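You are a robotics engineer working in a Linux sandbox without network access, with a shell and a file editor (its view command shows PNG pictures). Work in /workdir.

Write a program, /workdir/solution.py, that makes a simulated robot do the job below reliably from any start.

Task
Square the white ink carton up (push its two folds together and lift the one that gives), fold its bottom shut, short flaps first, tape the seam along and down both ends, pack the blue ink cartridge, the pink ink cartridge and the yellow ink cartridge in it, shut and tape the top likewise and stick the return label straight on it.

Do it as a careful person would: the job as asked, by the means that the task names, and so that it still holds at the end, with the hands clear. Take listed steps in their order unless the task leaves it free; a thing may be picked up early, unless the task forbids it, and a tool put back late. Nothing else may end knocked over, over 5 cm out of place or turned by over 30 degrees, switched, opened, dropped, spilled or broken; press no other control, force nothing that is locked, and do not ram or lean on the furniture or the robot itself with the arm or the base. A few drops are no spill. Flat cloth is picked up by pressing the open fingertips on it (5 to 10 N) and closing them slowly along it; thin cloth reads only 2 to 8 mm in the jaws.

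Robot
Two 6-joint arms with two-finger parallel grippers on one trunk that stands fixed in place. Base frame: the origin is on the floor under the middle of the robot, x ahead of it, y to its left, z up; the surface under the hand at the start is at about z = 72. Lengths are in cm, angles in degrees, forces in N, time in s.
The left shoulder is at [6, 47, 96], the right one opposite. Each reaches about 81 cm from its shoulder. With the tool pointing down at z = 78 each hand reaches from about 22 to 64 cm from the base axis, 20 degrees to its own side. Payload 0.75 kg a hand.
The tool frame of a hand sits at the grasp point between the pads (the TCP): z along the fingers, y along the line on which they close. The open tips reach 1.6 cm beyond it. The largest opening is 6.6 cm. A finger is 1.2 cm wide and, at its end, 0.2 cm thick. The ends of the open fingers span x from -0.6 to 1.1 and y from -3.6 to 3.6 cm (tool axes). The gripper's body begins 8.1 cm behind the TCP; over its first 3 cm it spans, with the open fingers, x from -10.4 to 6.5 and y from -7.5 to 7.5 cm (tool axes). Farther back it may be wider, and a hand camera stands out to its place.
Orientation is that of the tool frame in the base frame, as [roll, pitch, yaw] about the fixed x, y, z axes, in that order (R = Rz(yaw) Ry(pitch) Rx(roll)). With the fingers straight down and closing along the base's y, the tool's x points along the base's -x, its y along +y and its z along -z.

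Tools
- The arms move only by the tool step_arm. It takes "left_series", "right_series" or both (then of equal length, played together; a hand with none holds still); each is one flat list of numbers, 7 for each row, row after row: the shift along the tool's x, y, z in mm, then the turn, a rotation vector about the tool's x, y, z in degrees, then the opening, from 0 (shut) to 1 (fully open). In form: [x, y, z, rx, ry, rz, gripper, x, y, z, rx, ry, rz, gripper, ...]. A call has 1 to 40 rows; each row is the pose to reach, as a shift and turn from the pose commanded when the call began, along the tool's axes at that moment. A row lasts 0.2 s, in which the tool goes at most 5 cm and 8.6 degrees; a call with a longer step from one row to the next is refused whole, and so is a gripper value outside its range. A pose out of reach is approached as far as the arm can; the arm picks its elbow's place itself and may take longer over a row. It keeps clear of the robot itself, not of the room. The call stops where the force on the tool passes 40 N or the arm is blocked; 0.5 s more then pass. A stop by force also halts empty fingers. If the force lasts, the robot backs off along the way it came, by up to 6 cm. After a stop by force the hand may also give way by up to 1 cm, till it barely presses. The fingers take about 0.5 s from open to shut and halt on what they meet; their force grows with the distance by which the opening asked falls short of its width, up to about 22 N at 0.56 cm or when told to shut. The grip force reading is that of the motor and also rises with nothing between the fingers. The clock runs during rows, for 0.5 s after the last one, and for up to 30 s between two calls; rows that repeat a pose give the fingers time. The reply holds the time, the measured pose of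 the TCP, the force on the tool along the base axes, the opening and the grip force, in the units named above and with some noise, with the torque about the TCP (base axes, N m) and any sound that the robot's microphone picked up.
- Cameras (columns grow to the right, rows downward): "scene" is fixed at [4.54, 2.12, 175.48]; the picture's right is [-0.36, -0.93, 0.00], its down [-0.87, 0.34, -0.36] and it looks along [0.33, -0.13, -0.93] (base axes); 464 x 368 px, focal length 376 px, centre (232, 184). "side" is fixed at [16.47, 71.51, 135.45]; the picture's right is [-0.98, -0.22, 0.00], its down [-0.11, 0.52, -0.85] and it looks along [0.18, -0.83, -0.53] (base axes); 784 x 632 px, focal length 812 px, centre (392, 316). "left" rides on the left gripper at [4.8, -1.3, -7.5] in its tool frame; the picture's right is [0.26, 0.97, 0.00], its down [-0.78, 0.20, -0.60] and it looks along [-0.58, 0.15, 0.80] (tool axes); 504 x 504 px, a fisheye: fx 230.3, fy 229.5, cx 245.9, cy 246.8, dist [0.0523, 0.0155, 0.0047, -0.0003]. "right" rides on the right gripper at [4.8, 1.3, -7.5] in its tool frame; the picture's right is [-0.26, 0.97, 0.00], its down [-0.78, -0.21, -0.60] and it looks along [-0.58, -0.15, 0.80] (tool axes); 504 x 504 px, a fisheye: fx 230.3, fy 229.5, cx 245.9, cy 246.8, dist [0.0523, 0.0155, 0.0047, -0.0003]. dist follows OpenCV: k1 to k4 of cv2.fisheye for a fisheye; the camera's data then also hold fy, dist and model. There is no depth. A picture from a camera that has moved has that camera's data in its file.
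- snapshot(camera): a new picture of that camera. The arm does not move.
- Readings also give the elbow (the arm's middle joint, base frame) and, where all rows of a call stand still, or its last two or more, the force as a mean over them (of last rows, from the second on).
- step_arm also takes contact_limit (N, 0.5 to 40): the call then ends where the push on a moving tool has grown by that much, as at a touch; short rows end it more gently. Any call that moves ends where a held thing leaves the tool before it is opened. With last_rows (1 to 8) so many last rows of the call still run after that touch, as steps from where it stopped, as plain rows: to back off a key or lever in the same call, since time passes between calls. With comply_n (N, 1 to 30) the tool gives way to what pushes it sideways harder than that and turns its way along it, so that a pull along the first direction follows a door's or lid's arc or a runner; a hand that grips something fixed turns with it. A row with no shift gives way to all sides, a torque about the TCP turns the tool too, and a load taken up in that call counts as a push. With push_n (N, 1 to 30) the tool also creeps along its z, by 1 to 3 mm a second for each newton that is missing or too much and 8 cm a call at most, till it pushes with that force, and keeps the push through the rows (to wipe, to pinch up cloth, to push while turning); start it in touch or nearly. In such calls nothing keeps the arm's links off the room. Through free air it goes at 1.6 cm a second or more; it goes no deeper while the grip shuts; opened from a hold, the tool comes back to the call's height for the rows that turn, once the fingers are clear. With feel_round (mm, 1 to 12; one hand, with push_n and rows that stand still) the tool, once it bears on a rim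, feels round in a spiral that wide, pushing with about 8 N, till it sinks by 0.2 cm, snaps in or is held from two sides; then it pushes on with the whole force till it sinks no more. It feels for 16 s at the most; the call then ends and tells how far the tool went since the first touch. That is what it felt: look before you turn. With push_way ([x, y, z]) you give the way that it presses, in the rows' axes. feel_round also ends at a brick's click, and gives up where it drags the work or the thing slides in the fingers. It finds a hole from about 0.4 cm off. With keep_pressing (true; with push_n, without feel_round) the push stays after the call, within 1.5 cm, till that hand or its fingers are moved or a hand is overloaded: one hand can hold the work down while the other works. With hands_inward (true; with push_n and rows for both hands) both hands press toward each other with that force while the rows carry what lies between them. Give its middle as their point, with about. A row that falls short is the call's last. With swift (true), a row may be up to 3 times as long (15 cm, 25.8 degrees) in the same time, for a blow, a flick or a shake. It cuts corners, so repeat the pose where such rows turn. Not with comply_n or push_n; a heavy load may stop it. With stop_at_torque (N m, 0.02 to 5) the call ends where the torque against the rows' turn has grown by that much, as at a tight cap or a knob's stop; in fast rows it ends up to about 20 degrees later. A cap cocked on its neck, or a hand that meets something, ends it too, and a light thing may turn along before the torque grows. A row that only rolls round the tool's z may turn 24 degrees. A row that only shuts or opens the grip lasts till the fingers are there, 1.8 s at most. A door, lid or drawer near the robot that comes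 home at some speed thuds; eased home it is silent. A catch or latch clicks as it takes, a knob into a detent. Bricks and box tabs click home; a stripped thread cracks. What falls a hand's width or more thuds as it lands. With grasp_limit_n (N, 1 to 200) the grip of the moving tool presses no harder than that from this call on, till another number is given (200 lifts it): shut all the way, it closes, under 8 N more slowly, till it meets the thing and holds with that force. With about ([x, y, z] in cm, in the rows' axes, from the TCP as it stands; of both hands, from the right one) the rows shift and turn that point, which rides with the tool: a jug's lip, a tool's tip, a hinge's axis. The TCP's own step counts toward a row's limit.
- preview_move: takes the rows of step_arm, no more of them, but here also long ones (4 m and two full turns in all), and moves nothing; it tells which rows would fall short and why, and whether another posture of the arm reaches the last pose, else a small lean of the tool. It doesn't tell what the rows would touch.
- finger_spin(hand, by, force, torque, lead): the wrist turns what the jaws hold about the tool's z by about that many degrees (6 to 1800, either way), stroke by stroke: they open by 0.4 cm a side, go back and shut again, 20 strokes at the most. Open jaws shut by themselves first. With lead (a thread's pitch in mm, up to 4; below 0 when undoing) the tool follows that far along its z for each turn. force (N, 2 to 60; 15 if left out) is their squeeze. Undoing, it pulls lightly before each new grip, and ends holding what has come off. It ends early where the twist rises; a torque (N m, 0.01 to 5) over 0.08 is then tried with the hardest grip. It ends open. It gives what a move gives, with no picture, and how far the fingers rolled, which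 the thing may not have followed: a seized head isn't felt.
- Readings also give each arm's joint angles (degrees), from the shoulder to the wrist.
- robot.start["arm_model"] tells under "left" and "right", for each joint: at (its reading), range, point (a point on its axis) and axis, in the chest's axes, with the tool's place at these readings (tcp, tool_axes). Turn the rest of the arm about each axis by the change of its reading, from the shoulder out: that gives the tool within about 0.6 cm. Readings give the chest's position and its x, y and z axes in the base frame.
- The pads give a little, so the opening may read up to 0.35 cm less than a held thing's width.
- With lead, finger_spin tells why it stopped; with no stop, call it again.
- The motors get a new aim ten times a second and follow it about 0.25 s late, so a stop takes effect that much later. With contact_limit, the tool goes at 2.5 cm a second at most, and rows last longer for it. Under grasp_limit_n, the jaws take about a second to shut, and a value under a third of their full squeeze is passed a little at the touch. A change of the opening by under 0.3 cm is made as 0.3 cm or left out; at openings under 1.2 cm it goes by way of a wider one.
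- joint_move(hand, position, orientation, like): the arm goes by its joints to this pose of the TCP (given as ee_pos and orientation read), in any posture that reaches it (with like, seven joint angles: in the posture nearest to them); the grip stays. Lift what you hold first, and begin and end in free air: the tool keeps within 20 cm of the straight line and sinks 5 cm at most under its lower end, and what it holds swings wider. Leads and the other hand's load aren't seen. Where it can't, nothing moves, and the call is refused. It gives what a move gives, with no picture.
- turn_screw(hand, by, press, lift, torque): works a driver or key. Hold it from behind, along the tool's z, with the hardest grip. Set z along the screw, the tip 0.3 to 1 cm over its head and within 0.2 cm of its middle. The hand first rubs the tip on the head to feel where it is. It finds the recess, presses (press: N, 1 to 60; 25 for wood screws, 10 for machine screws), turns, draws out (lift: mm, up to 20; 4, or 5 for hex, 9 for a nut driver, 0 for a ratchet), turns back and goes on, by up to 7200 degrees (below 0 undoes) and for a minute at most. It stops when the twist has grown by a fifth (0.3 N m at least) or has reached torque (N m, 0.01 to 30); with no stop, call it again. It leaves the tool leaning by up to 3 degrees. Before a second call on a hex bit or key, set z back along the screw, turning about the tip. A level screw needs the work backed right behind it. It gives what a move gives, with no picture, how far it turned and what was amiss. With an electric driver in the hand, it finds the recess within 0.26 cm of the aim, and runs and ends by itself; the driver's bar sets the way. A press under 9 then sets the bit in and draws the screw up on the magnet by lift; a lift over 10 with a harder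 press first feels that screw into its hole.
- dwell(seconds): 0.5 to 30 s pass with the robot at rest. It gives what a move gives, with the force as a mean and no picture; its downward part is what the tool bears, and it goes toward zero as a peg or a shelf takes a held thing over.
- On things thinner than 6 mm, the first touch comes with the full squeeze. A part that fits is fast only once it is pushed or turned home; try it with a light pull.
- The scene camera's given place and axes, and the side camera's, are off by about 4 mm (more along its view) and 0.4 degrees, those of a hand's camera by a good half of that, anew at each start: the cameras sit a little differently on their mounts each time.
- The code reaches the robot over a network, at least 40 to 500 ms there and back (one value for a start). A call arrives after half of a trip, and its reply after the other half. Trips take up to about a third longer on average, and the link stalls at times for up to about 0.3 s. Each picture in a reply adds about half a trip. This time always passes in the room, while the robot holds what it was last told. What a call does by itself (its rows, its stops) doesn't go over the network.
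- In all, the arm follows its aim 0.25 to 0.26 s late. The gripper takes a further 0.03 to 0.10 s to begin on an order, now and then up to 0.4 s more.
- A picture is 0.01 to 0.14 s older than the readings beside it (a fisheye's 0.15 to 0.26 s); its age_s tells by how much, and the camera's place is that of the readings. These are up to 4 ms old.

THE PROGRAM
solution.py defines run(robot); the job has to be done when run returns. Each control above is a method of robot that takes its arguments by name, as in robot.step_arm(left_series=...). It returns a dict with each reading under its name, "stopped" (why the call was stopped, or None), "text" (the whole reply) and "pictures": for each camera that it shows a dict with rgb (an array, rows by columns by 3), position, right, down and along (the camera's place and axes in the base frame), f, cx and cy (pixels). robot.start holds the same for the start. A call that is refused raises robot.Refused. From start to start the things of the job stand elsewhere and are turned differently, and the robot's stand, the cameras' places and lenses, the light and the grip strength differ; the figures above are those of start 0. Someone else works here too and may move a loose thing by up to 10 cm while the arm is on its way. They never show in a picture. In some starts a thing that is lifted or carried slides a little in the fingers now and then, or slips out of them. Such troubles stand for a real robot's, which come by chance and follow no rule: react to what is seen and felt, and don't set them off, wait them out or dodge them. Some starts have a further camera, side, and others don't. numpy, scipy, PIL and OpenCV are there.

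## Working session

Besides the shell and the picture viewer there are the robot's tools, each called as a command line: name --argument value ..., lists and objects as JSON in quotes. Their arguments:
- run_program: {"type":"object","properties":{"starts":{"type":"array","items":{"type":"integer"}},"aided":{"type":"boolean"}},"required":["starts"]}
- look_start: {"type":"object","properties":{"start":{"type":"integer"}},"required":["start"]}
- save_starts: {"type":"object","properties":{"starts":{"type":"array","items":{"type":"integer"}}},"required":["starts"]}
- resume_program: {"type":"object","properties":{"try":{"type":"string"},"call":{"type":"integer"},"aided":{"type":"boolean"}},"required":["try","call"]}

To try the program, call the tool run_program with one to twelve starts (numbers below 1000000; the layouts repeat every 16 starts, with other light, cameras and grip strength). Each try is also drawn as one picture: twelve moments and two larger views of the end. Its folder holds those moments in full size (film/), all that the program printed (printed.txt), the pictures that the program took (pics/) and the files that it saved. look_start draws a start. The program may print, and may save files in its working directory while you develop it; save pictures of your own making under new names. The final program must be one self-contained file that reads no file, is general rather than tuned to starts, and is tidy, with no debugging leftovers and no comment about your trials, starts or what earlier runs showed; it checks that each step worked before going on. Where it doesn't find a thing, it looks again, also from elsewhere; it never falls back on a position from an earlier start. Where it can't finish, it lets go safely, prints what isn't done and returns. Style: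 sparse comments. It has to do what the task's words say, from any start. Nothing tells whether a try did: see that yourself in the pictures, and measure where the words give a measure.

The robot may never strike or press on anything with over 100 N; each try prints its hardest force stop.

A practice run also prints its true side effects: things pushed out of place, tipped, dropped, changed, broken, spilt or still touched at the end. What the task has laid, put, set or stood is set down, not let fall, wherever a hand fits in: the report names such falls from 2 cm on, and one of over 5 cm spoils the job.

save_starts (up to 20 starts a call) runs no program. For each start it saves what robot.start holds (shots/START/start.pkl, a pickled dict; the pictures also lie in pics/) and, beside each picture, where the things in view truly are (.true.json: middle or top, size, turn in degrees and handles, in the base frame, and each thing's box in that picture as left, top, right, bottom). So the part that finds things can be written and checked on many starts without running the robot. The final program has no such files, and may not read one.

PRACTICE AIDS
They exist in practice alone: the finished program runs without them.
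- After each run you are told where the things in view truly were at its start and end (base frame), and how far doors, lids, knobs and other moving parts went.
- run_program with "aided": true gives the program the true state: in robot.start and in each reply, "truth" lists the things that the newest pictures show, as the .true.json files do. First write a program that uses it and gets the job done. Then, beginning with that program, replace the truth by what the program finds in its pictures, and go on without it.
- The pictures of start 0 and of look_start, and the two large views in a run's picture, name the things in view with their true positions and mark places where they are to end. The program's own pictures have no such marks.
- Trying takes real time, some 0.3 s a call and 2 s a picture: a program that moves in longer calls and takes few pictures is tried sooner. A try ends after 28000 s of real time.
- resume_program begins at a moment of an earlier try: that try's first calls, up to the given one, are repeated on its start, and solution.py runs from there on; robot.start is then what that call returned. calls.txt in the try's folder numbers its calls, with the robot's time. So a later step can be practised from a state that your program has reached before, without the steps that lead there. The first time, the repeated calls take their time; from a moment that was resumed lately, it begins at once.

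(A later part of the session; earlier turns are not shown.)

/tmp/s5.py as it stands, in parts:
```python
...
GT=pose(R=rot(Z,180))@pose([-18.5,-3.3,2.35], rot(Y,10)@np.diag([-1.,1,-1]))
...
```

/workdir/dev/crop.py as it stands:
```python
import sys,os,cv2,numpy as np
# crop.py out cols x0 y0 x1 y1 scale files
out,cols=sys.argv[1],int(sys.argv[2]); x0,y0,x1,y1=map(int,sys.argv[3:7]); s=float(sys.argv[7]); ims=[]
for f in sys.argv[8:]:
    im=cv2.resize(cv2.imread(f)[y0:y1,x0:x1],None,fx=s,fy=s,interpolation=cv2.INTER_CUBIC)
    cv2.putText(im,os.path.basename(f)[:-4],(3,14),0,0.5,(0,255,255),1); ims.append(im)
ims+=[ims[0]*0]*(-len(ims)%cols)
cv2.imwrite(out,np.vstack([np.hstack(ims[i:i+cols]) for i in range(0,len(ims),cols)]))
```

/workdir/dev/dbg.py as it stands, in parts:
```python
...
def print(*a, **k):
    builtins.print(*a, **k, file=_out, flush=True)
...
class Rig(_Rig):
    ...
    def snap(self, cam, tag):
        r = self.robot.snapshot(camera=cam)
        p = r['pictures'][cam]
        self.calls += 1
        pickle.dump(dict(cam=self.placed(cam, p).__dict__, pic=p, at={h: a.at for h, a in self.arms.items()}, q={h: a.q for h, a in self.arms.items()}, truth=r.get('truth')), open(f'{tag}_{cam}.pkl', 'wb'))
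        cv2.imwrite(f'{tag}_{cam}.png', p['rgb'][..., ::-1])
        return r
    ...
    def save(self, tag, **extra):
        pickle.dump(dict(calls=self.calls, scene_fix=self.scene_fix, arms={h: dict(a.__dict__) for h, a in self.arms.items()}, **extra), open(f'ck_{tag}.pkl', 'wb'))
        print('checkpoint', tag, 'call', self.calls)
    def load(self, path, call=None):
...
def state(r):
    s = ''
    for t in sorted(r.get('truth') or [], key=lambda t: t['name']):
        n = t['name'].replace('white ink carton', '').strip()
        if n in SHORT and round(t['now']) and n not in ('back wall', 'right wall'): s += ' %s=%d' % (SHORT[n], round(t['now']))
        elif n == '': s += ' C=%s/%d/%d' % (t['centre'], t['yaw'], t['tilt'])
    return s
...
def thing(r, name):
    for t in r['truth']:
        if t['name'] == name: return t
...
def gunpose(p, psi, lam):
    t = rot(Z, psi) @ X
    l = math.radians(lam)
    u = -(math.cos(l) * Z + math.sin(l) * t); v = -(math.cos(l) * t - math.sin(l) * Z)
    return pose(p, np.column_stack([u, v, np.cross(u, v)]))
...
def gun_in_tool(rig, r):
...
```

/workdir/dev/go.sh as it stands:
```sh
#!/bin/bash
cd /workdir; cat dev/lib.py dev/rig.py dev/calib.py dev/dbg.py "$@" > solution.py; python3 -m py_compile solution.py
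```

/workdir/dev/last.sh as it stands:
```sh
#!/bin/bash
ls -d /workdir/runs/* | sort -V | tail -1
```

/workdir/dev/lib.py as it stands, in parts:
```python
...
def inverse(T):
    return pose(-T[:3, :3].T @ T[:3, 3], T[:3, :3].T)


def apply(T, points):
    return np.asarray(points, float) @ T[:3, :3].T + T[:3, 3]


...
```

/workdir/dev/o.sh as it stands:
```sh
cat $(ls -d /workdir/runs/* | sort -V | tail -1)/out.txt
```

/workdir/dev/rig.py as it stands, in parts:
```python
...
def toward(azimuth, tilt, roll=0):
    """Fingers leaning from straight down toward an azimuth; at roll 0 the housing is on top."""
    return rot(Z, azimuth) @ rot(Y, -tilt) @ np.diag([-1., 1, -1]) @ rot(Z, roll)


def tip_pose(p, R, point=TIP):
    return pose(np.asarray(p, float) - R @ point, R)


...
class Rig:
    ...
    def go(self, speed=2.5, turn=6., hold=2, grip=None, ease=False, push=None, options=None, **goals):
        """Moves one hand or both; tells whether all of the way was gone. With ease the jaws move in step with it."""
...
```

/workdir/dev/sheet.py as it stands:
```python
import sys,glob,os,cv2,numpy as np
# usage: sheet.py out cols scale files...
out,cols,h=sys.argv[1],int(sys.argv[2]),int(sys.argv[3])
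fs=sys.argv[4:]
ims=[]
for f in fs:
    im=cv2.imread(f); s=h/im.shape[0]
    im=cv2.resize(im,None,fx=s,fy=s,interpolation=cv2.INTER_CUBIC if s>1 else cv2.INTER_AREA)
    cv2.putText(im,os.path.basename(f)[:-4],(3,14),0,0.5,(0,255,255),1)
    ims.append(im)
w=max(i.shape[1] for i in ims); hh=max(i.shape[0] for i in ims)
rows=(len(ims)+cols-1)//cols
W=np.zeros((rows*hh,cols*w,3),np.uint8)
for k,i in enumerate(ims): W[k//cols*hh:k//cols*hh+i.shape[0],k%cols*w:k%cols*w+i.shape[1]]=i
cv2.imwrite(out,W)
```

```bash
cd /workdir; dev/o.sh; d=$(dev/last.sh); python3 dev/sheet.py v/a.png 3 520 $d/press_side.png $d/up_side.png $d/over_side.png $d/along_side.png $d/along_scene.png $d/along_right.png
```

```text
[[ 0.8  -0.01  0.6  15.95]
 [-0.01 -1.    0.    2.85]
 [ 0.6  -0.   -0.8  10.17]
 [ 0.    0.    0.    1.  ]]
held roller [-48.69  34.93  -5.22] lag [-0.02 -0.66  0.95] F [-0.24 -0.18 -4.5 ] 2.18 L [5.78 0.21 0.13]
     true roller [-48.83  35.1   -5.21] u [-0.72 -0.34 -0.61]  C=[39.0, -3.9, 84.7]/-37/90 bb=90 bt=1 fb=89 ft=1 lb=90 LW=87 rb=92 ['blue tape gun']
pre roller [-16.76   0.24   3.44] lag [ 0.76 -0.24 -0.44] F [ 4.53  5.79 -8.4 ] 2.18 L [5.76 0.2  0.12]
     true roller [-15.87  -0.21   3.51] u [ 0.18 -0.02 -0.98]  C=[39.0, -3.9, 84.7]/-37/90 bb=90 bt=2 fb=90 ft=1 lb=90 LW=87 rb=92 ['blue tape gun']
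[[ 0.79  0.    0.61 15.76]
 [ 0.01 -1.    0.    3.75]
 [ 0.61  0.   -0.79 10.58]
 [ 0.    0.    0.    1.  ]]
touch roller [-12.77  -0.03  -4.38] lag [ 0.42  0.03 -0.12] F [-3.79 -6.61 -2.8 ] 2.18 L [5.76 0.19 0.12]
     true roller [-12.79   0.03  -4.35] u [ 0.16 -0.   -0.99]  C=[39.0, -3.9, 84.7]/-37/90 bb=90 bt=2 fb=90 ft=1 lb=90 LW=87 rb=92 ['blue tape gun']
press roller [-12.38   0.05  -4.32] lag [ 0.03 -0.05 -0.18] F [-3.16  1.87 -6.3 ] 2.18 L [5.76 0.2  0.11]
     true roller [-12.65   0.17  -4.39] u [ 0.15  0.01 -0.99]  C=[39.0, -3.9, 84.7]/-37/90 bb=90 bt=2 fb=90 ft=1 lb=90 LW=87 rb=92 ['blue tape gun']
up roller [-12.04   0.12   0.36] lag [-0.31 -0.12 -0.36] F [-1.39  4.34 -4.9 ] 2.18 L [5.78 0.19 0.11]
     true roller [-12.76   0.24   0.1 ] u [ 0.14  0.01 -0.99]  C=[39.0, -3.9, 84.7]/-37/90 bb=90 bt=2 fb=90 ft=1 lb=90 LW=87 rb=92 ['blue tape gun']
  !! 242 ['heard: rip']
over roller [-11.35   0.83  -0.23] lag [ 2.35 -0.83  1.43] F [-3.09  2.43 -7.1 ] 2.21 L [5.78 0.19 0.11]
     true roller [-12.65   1.05  -0.19] u [-0.21  0.04 -0.98]  C=[39.0, -3.9, 84.7]/-37/90 bb=90 bt=2 fb=90 lb=90 LW=87 rb=92 ['blue tape gun']
along roller [-3.46  0.08  1.29] lag [ 0.46 -0.08 -0.09] F [-0.17  2.38 -0.6 ] 2.21 L [5.84 0.23 0.06]
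     true roller [-5.42  1.48  1.43] u [-0.21  0.07 -0.98]  C=[38.8, -3.8, 84.6]/-37/90 bb=90 bt=1 fb=90 lb=90 LW=87 rb=92 ['blue tape gun']
checkpoint along call 247
```

View /workdir/v/a.png

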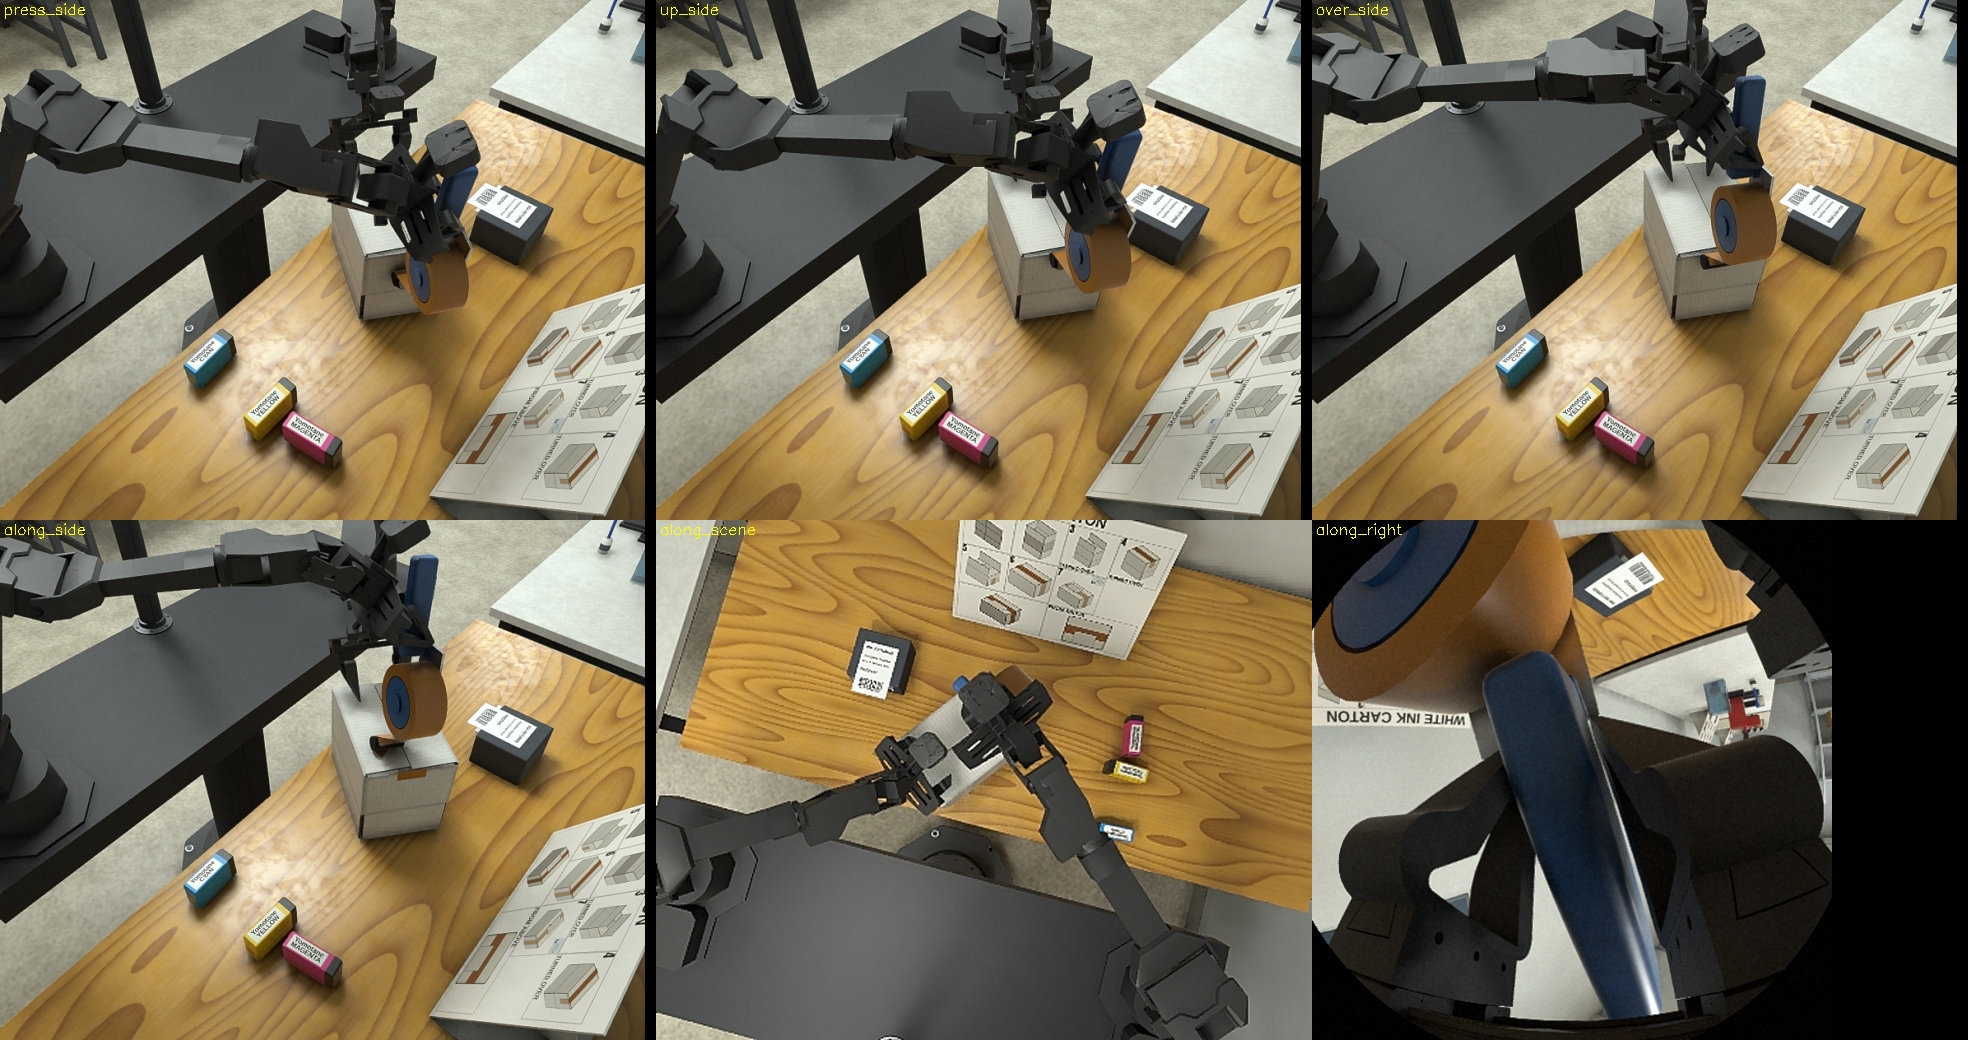

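```bash
cd /workdir; d=$(dev/last.sh); python3 dev/crop.py v/a.png 4 380 200 580 420 2.4 $d/press_side.png $d/up_side.png $d/over_side.png $d/along_side.png; grep -n -B3 -A25 '^#242' $d/replies.txt | tail -32; cat $d/calls.txt | tail -26 | cut -c1-200
```

```text
189-chest axes: [[1.0, 0.0, 0.0], [0.0, 1.0, 0.0001], [0.0, -0.0001, 1.0]]
190-stops so far: 1, the hardest at 40 N
191-
192:#242
193-time_s: 470.5
194-left_ee_pos: [38.51, 6.21, 91.34]
195-left_orientation: [179.6, 33.9, 143.8]
196-left_force: [-0.7, -1.1, 15.4]
197-left_ft_torque: [0.01, -0.1, 0.02]
198-left_opening: 6.53
199-left_grip_force: 0.0
200-left_joint angles: [55.7, 18.8, 0.0, 100.2, -22.1, 30.7, 35.6]
201-left_elbow: [14.6, 34.3, 122.5]
202-right_ee_pos: [53.86, -4.31, 109.21]
203-right_orientation: [-167.9, 50.6, -116.8]
204-right_force: [1.0, -3.8, -7.1]
205-right_ft_torque: [-0.27, -0.65, 0.01]
206-right_opening: 2.21
207-right_grip_force: 32.9
208-right_joint angles: [39.8, 26.2, 0.0, 61.2, 9.2, 41.6, -21.6]
209-right_elbow: [20.3, -35.1, 120.29]
210-right joints allow a turn about the tool's z of: [190.0, -150.0]
211-chest position: [-0.02, -0.01, 96.01]
212-chest axes: [[1.0, 0.0, 0.0], [0.0, 1.0, 0.0001], [0.0, -0.0001, 1.0]]
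213-heard: rip
214-stops so far: 1, the hardest at 40 N
215-
216-#244
217-time_s: 474.7
222 430.9 s snapshot
223 431.2 s snapshot
224 431.6 s snapshot
225 436.4 s step_arm
226 440.0 s step_arm
227 442.4 s step_arm
228 442.6 s snapshot
229 450.0 s step_arm
230 450.2 s snapshot
231 450.6 s snapshot
232 450.9 s snapshot
233 454.2 s step_arm
234 457.0 s step_arm
235 457.2 s snapshot
236 459.9 s step_arm
237 460.1 s snapshot
238 460.6 s snapshot
239 461.0 s snapshot
240 464.7 s step_arm
241 465.0 s snapshot
242 470.5 s step_arm
243 470.7 s snapshot
244 474.7 s step_arm
245 475.0 s snapshot
246 475.4 s snapshot
247 475.7 s snapshot
```

View /workdir/v/a.png

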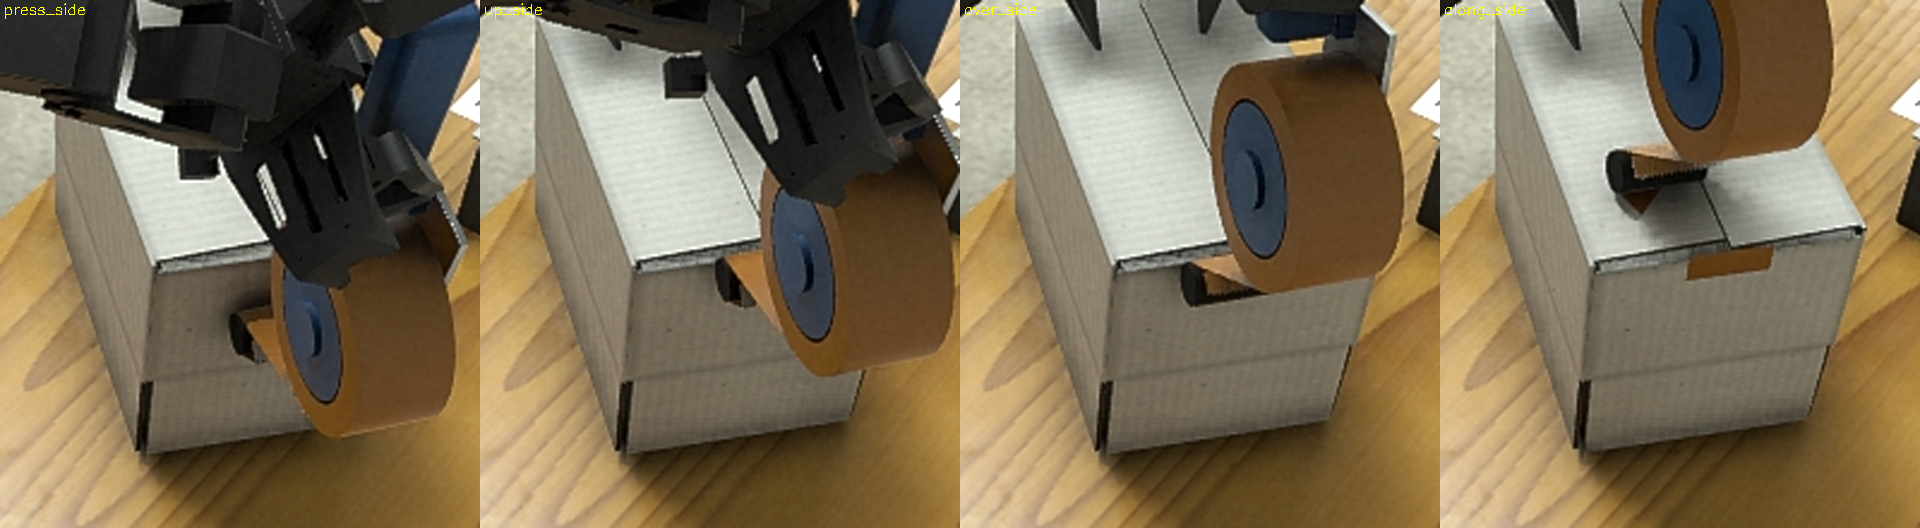

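```bash
cd /workdir; cat >> dev/dbg.py <<'E'
class GunTest:
    def __init__(s, rig, C):
        s.rig, s.C = rig, C
        s.psi = math.degrees(math.atan2(C[1, 0], C[0, 0]))
        s.refit()
    def refit(s):
        rig = s.rig
        s.GT = gun_in_tool(rig, rig.snap('scene', 'g'))
        rig.right.point = s.GT[:3, 3]
    def P(s, x, z, lam, y=0):
        return gunpose(apply(s.C, [x, y, z]), s.psi, lam) @ inverse(s.GT)
    def R(s, t, c='side'):
        rig, C = s.rig, s.C
        G = inverse(C) @ rig.right.at @ s.GT
        line = '%s roller %s F %s op %.2f' % (t, G[:3, 3], np.round(rig.right.force @ C[:3, :3], 1), rig.right.opening)
        for k in c.split(): r = rig.snap(k, t)
        if c and thing(r, 'blue tape gun'):
            G = inverse(C) @ rig.right.at @ gun_in_tool(rig, r)
            line += ' | true %s lean %.0f side %.0f' % (G[:3, 3], math.degrees(math.atan2(-G[0, 0], -G[2, 0])), math.degrees(math.asin(G[1, 0])))
            line += ' ' + ' '.join(x for x in state(r).split() if x[:2] in ('fb', 'bb', 'LW')) + ' '.join(x['name'] for x in r['truth'] if 'tape' in x['name'] and 'gun' not in x['name'])
        print(line)
E
cat > dev/e29.py <<'E'
def run(robot):
    rig = Rig(robot)
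    d = rig.load('047_start11/ck_along.pkl')
    g = GunTest(rig, d['C']); P, R = g.P, g.R
    rig.go(right=P(-5.4, 1.2, 12, 1.4), push={'right': -14 * Z}, speed=.5, hold=4)
    R('a1')
    rig.go(right=P(-1.5, 1.2, 12, 1.4), speed=.5)
    R('a2')
    rig.go(right=P(-1.5, 4, 12, 1.4), push={'right': 0 * Z}, speed=.5)
    R('a3')
    g.refit()
    rig.go(right=P(-9, 3, 0), speed=1)
    R('b0')
    rig.go(right=P(-9, 1.2, 0), speed=.5)
    rig.go(right=P(-9, 1.2, 0), push={'right': -8 * Z}, hold=4)
    R('b1')
    rig.go(right=P(-6, 1.2, 0), speed=.5)
    R('b2')
    rig.go(right=P(-4, 3.2, 0), push={'right': 0 * Z}, speed=.5)
    R('b3')
    rig.go(right=P(-2, 4, 0), speed=.5)
    R('b4')
    rig.save('b4', C=d['C'])
E
dev/go.sh dev/e29.py
```

```text
(no output)
```

resume_program --try "047_start11" --call 247 --aided true

```text
start 11: the program ran to its end; ended at 506 s after 19 calls; force stops 0; side effects: ink carton back bottom is still touched; ink carton front bottom is still touched; ink gun is still touched; picture: runs/048_start11/film.png
truly, at the start (base frame, cm): blue ink cartridge middle [34.3, -34.0, 74.6], turned 3.0 degrees; white ink carton inside top [43.3, 0.0, 79.8], turned -90.0 degrees; pink ink cartridge middle [56.4, -33.7, 74.6], turned -82.0 degrees; yellow ink cartridge middle [47.7, -34.0, 74.6], turned 2.0 degrees; return label middle [55.3, 25.5, 79.5], turned -90.0 degrees; white ink carton left bottom flap middle [39.3, 3.5, 72.8], turned to 0.0 degrees (shut 90.0, open 0.0); white ink carton front bottom flap middle [38.9, 0.0, 72.2], turned to 0.0 degrees (shut 90.0, open 0.0); white ink carton left wall middle [47.8, 3.5, 72.8], turned to 2.0 degrees (shut 90.0, open 0.0); white ink carton right bottom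 flap middle [39.3, -18.5, 72.4], turned to -0.0 degrees (shut 90.0, open 0.0); white ink carton back bottom flap middle [38.9, -15.0, 73.1], turned to 0.0 degrees (shut 90.0, open 0.0); white ink carton left top flap middle [56.3, 3.5, 72.8], turned to 0.0 degrees (shut 90.0, open 0.0); white ink carton right wall middle [47.8, -18.5, 72.4], turned to 2.0 degrees (shut 90.0, open 0.0); white ink carton back wall middle [47.8, -15.0, 73.1], turned to 178.0 degrees (shut 90.0, open 0.0); white ink carton front top flap middle [56.7, 0.0, 72.2], turned to 0.0 degrees (shut 90.0, open 0.0); blue tape gun middle [51.2, -47.3, 74.9], turned -2.0 degrees; label feeder middle [57.9, 25.5, 75.7], turned -90.0 degrees
truly, at the end (base frame, cm): white ink carton middle [38.8, -3.8, 84.6], turned -37.0 degrees; blue ink cartridge middle [34.3, -34.0, 74.6], turned 3.0 degrees; white ink carton inside top [43.5, 2.3, 89.1], turned -37.0 degrees; pink ink cartridge middle [56.4, -33.7, 74.6], turned -82.0 degrees; yellow ink cartridge middle [48.2, -34.0, 74.6], turned -1.0 degrees; return label middle [55.3, 25.5, 79.5], turned -90.0 degrees; white ink carton left bottom flap middle [37.8, 6.5, 89.3], turned to 90.4 degrees (shut 90.0, open 0.0); white ink carton front bottom flap middle [41.1, -0.7, 89.7], turned to 90.3 degrees (shut 90.0, open 0.0); blue tape gun middle [49.1, -2.4, 108.1], turned -145.0 degrees; white ink carton left wall middle [34.8, 8.9, 84.6], turned to 87.4 degrees (shut 90.0, open 0.0); white ink carton back bottom flap middle [46.3, 5.0, 89.7], turned to 90.4 degrees (shut 90.0, open 0.0); white ink carton back wall middle [48.6, 8.1, 84.6], turned to 92.6 degrees (shut 90.0, open 0.0); white ink carton right bottom flap middle [49.7, -2.2, 89.2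], turned to 92.3 degrees (shut 90.0, open 0.0); white ink carton left top flap middle [34.8, 8.9, 76.2], turned to -0.6 degrees (shut 90.0, open 0.0); white ink carton front top flap middle [38.9, -3.8, 75.8], turned to 0.5 degrees (shut 90.0, open 0.0); white ink carton back top flap middle [48.6, 8.0, 75.8], turned to 1.4 degrees (shut 90.0, open 0.0)
truly, parts that move: white ink carton left bottom flap turns from 90 (shut) to 0 (open) degrees: 0 at the start, 0 to 90.4 on the way, 90.4 at the end; white ink carton front bottom flap turns from 90 (shut) to 0 (open) degrees: 0 at the start, 0 to 90.3 on the way, 90.3 at the end; white ink carton left wall turns from 90 (shut) to 0 (open) degrees: 2 at the start, 2 to 87.4 on the way, 87.4 at the end; white ink carton right bottom flap turns from 90 (shut) to 0 (open) degrees: -0 at the start, -0 to 92.3 on the way, 92.3 at the end; white ink carton back bottom flap turns from 90 (shut) to 0 (open) degrees: 0 at the start, 0 to 90.4 on the way, 90.4 at the end; white ink carton left top flap turns from 90 (shut) to 0 (open) degrees: 0 at the start, -0.6 to 0 on the way, -0.6 at the end; white ink carton right wall turns from 90 (shut) to 0 (open) degrees: 2 at the start, 2 to 87.4 on the way, 87.4 at the end; white ink carton back wall turns from 90 (shut) to 0 (open) degrees: 178 at the start, 92.6 to 178 on the way, 92.6 at the end
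```

```bash
cd /workdir; dev/o.sh; d=$(dev/last.sh); python3 dev/crop.py v/a.png 4 390 220 570 380 2.4 $d/a?_side.png $d/b?_side.png
```

```text
a1 roller [-5.36  1.61  1.43] F [0.6 3.7 6.6] op 2.21 | true [-5.19  1.73  1.41] lean 11 side 0 bb=90 fb=90 LW=87
a2 roller [-2.38  1.64  1.39] F [-1.3  3.1  6.2] op 2.21 | true [-2.35  1.94  1.35] lean 13 side 1 bb=90 fb=90 LW=87
  !! 253 ['heard: snap']
a3 roller [-1.45  1.56  4.24] F [-0.   1.2 -4.9] op 2.21 | true [-1.19  1.56  4.23] lean 11 side -0 bb=90 fb=90 LW=87
b0 roller [-8.98  0.01  3.23] F [ 0.4  2.1 -5.7] op 2.21 | true [-8.97  0.35  3.14] lean 0 side 1 bb=90 fb=90 LW=87
  !! 259 ['heard: rip']
b1 roller [-9.24 -0.03  1.4 ] F [-1.4 -1.2  4.1] op 2.21 | true [-8.99 -0.06  1.36] lean -0 side -0 bb=90 fb=90 LW=87
  !! 261 ['heard: rip']
b2 roller [-6.42  0.07  1.42] F [-1.9 -3.   4.1] op 2.21 | true [-6.06  0.33  1.38] lean -0 side 1 bb=90 fb=90 LW=87
b3 roller [-3.98 -0.12  3.4 ] F [ 0.3 -0.1 -4.6] op 2.21 | true [-3.71  0.04  3.31] lean -1 side 0 bb=90 fb=90 LW=87
b4 roller [-2.17  0.07  4.33] F [-0.8  2.3 -5.6] op 2.21 | true [-1.95  0.3   4.27] lean -0 side 1 bb=90 fb=90 LW=87
checkpoint b4 call 266
```

View /workdir/v/a.png

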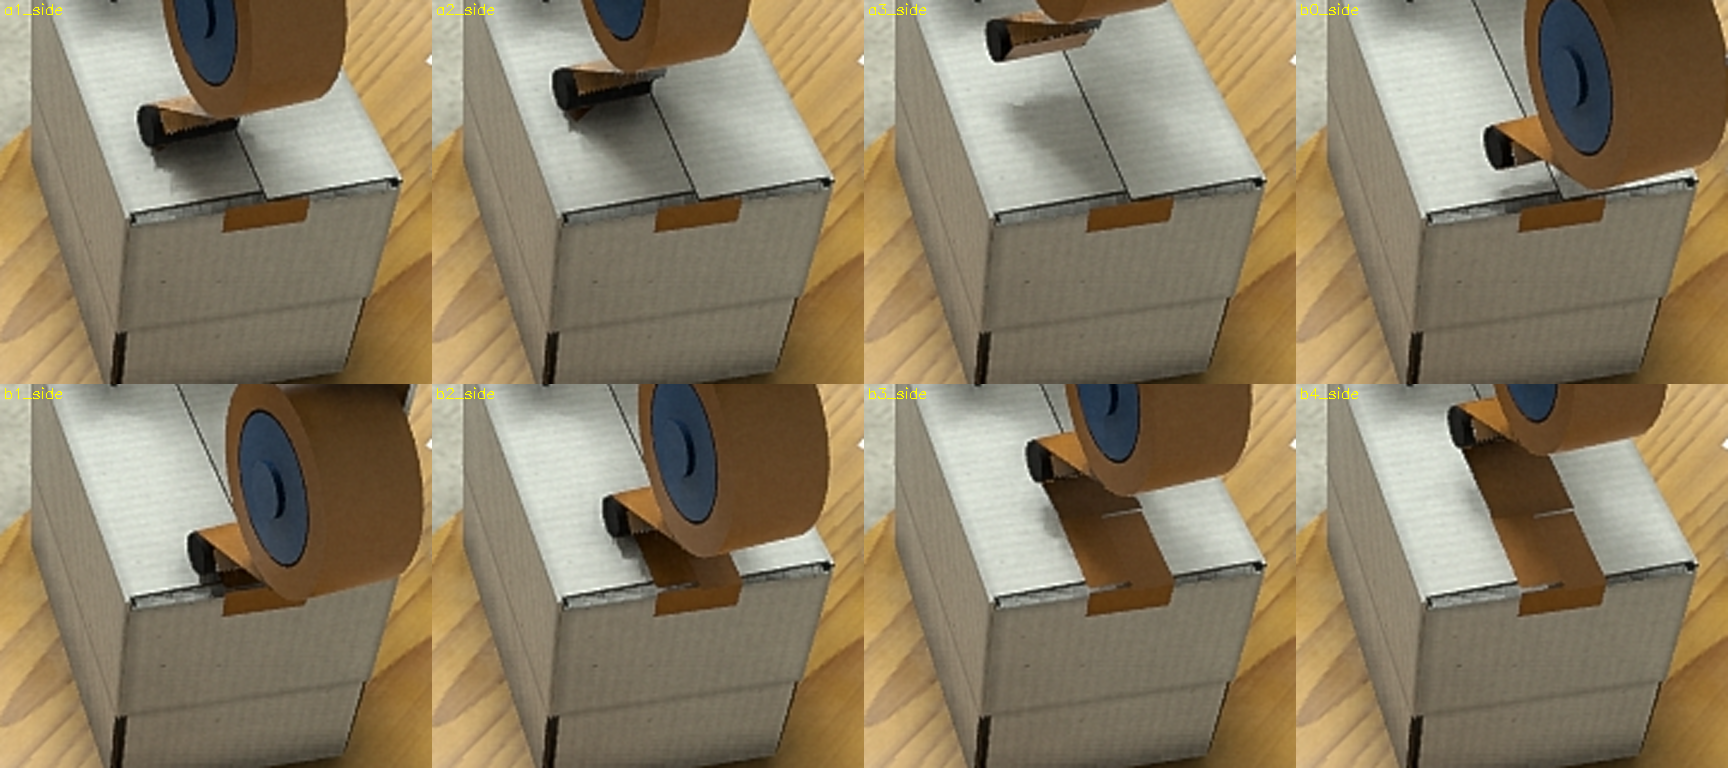

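```bash
cd /workdir; cat > dev/e30.py <<'E'
def run(robot):
    rig = Rig(robot)
    d = rig.load('048_start11/ck_b4.pkl')
    C = d['C']
    g = GunTest(rig, C); P, R = g.P, g.R
    L = lambda x, z: C @ tip_pose([x, 0, z], toward(180, 50))
    rig.go(left=L(7, .8), push={'left': 0 * Z})
    rig.go(left=L(10, 1))
    rig.go(left=L(10, 0), push={'left': -10 * Z})
    R('a0')
    rig.go(right=P(-1, 1.4, 0), speed=.4)
    R('a1')
    x = -1
    for f in (1, 2.5, 4, 6):
        rig.go(right=P(x, 1.4, 0), push={'right': -f * Z}, hold=3)
        R('f%.0f' % f, '')
        x += 1.5
        rig.go(right=P(x, 1.4, 0), speed=.4)
        R('g%.0f' % f)
    rig.go(left=[L(10, 1), L(16, 6), L(22, 14)], push={'left': 0 * Z}, speed=1.5)
    R('h')
    rig.save('h', C=C)
E
dev/go.sh dev/e30.py
```

```text
(no output)
```

resume_program --try "048_start11" --call 266 --aided true

```text
start 11: the program ran to its end; ended at 541 s after 21 calls; force stops 0; side effects: ink gun is still touched; picture: runs/049_start11/film.png
truly, at the start (base frame, cm): blue ink cartridge middle [34.3, -34.0, 74.6], turned 3.0 degrees; white ink carton inside top [43.3, 0.0, 79.8], turned -90.0 degrees; pink ink cartridge middle [56.4, -33.7, 74.6], turned -82.0 degrees; yellow ink cartridge middle [47.7, -34.0, 74.6], turned 2.0 degrees; return label middle [55.3, 25.5, 79.5], turned -90.0 degrees; white ink carton left bottom flap middle [39.3, 3.5, 72.8], turned to 0.0 degrees (shut 90.0, open 0.0); white ink carton front bottom flap middle [38.9, 0.0, 72.2], turned to 0.0 degrees (shut 90.0, open 0.0); white ink carton left wall middle [47.8, 3.5, 72.8], turned to 2.0 degrees (shut 90.0, open 0.0); white ink carton right bottom flap middle [39.3, -18.5, 72.4], turned to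 -0.0 degrees (shut 90.0, open 0.0); white ink carton back bottom flap middle [38.9, -15.0, 73.1], turned to 0.0 degrees (shut 90.0, open 0.0); white ink carton left top flap middle [56.3, 3.5, 72.8], turned to 0.0 degrees (shut 90.0, open 0.0); white ink carton right wall middle [47.8, -18.5, 72.4], turned to 2.0 degrees (shut 90.0, open 0.0); white ink carton back wall middle [47.8, -15.0, 73.1], turned to 178.0 degrees (shut 90.0, open 0.0); white ink carton front top flap middle [56.7, 0.0, 72.2], turned to 0.0 degrees (shut 90.0, open 0.0); blue tape gun middle [51.2, -47.3, 74.9], turned -2.0 degrees; label feeder middle [57.9, 25.5, 75.7], turned -90.0 degrees
truly, at the end (base frame, cm): white ink carton middle [38.6, -3.5, 84.6], turned -37.0 degrees; blue ink cartridge middle [34.3, -34.0, 74.6], turned 3.0 degrees; white ink carton inside top [43.2, 2.6, 89.1], turned -37.0 degrees; pink ink cartridge middle [56.4, -33.7, 74.6], turned -82.0 degrees; yellow ink cartridge middle [48.2, -34.0, 74.6], turned -1.0 degrees; return label middle [55.3, 25.5, 79.5], turned -90.0 degrees; blue tape gun middle [43.7, 1.8, 105.2], turned -102.0 degrees; white ink carton back bottom flap middle [46.1, 5.3, 89.7], turned to 90.4 degrees (shut 90.0, open 0.0); white ink carton front bottom flap middle [40.9, -0.5, 89.7], turned to 90.3 degrees (shut 90.0, open 0.0); white ink carton left bottom flap middle [37.5, 6.7, 89.3], turned to 90.4 degrees (shut 90.0, open 0.0); white ink carton right bottom flap middle [49.5, -2.0, 89.2], turned to 92.3 degrees (shut 90.0, open 0.0); white ink carton left wall middle [34.6, 9.2, 84.6], turned to 87.4 degrees (shut 90.0, open 0.0); white ink carton back wall middle [48.4, 8.3, 84.6], turned to 92.6 degrees (shut 90.0, open 0.0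); white ink carton right wall middle [52.4, -4.4, 84.6], turned to 87.4 degrees (shut 90.0, open 0.0); white ink carton left top flap middle [34.6, 9.2, 76.2], turned to -0.6 degrees (shut 90.0, open 0.0); white ink carton back top flap middle [48.4, 8.2, 75.8], turned to 1.3 degrees (shut 90.0, open 0.0)
truly, parts that move: white ink carton left bottom flap turns from 90 (shut) to 0 (open) degrees: 0 at the start, 0 to 90.4 on the way, 90.4 at the end; white ink carton front bottom flap turns from 90 (shut) to 0 (open) degrees: 0 at the start, 0 to 90.3 on the way, 90.3 at the end; white ink carton left wall turns from 90 (shut) to 0 (open) degrees: 2 at the start, 2 to 87.4 on the way, 87.4 at the end; white ink carton right bottom flap turns from 90 (shut) to 0 (open) degrees: -0 at the start, -0 to 92.3 on the way, 92.3 at the end; white ink carton back bottom flap turns from 90 (shut) to 0 (open) degrees: 0 at the start, 0 to 90.4 on the way, 90.4 at the end; white ink carton left top flap turns from 90 (shut) to 0 (open) degrees: 0 at the start, -0.6 to 0 on the way, -0.6 at the end; white ink carton right wall turns from 90 (shut) to 0 (open) degrees: 2 at the start, 2 to 87.4 on the way, 87.4 at the end; white ink carton back wall turns from 90 (shut) to 0 (open) degrees: 178 at the start, 92.6 to 178 on the way, 92.6 at the end
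```

```bash
cd /workdir; dev/o.sh; d=$(dev/last.sh); python3 dev/crop.py v/a.png 4 370 170 570 360 2 $d/a?_side.png $d/g?_side.png $d/h_side.png
```

```text
a0 roller [-1.86  0.29  4.42] F [-0.1  0.1 -4.6] op 2.21 | true [-1.77  0.11  4.41] lean -1 side 0 bb=90 fb=90 LW=87
a1 roller [-1.1 -0.1  1.7] F [-1.2 -4.7 -3.7] op 2.21 | true [-0.97 -0.02  1.57] lean -0 side -0 bb=90 fb=90 LW=87
f1 roller [-1.03  0.05  1.61] F [-0.7 -3.2 -2. ] op 2.21
g1 roller [0.41 0.02 1.4 ] F [ 0.9 -2.9 -2.3] op 2.21 | true [ 0.48 -0.18  1.33] lean 0 side -1 bb=90 fb=90 LW=87
f2 roller [0.41 0.04 1.38] F [-0.6 -2.5 -3.2] op 2.21
  !! 278 ['heard: snap, rip']
g2 roller [ 1.88 -0.09  1.36] F [-0.  -4.9  0. ] op 2.21 | true [ 1.9  -0.29  1.33] lean 0 side -1 bb=90 fb=90 LW=87
f4 roller [1.97 0.06 1.37] F [ 0.8 -0.2 -2.5] op 2.21
g4 roller [3.18 0.06 1.36] F [-0.  -1.6 -1.4] op 2.21 | true [3.17 0.02 1.39] lean 1 side -0 bb=90 fb=90 LW=87
  !! 283 ['heard: rip']
f6 roller [3.29 0.15 1.36] F [ 0.5  1.9 -1.7] op 2.21
  !! 284 ['heard: rip']
g6 roller [4.67 0.05 1.37] F [-0.2  1.9 -0.5] op 2.21 | true [ 4.89 -0.01  1.37] lean -0 side -0 bb=90 fb=90 LW=87
h roller [4.61 0.23 1.38] F [-0.9  3.  -1.4] op 2.21 | true [ 4.78 -0.13  1.33] lean 0 side -1 bb=90 fb=90 LW=87
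checkpoint h call 287
```

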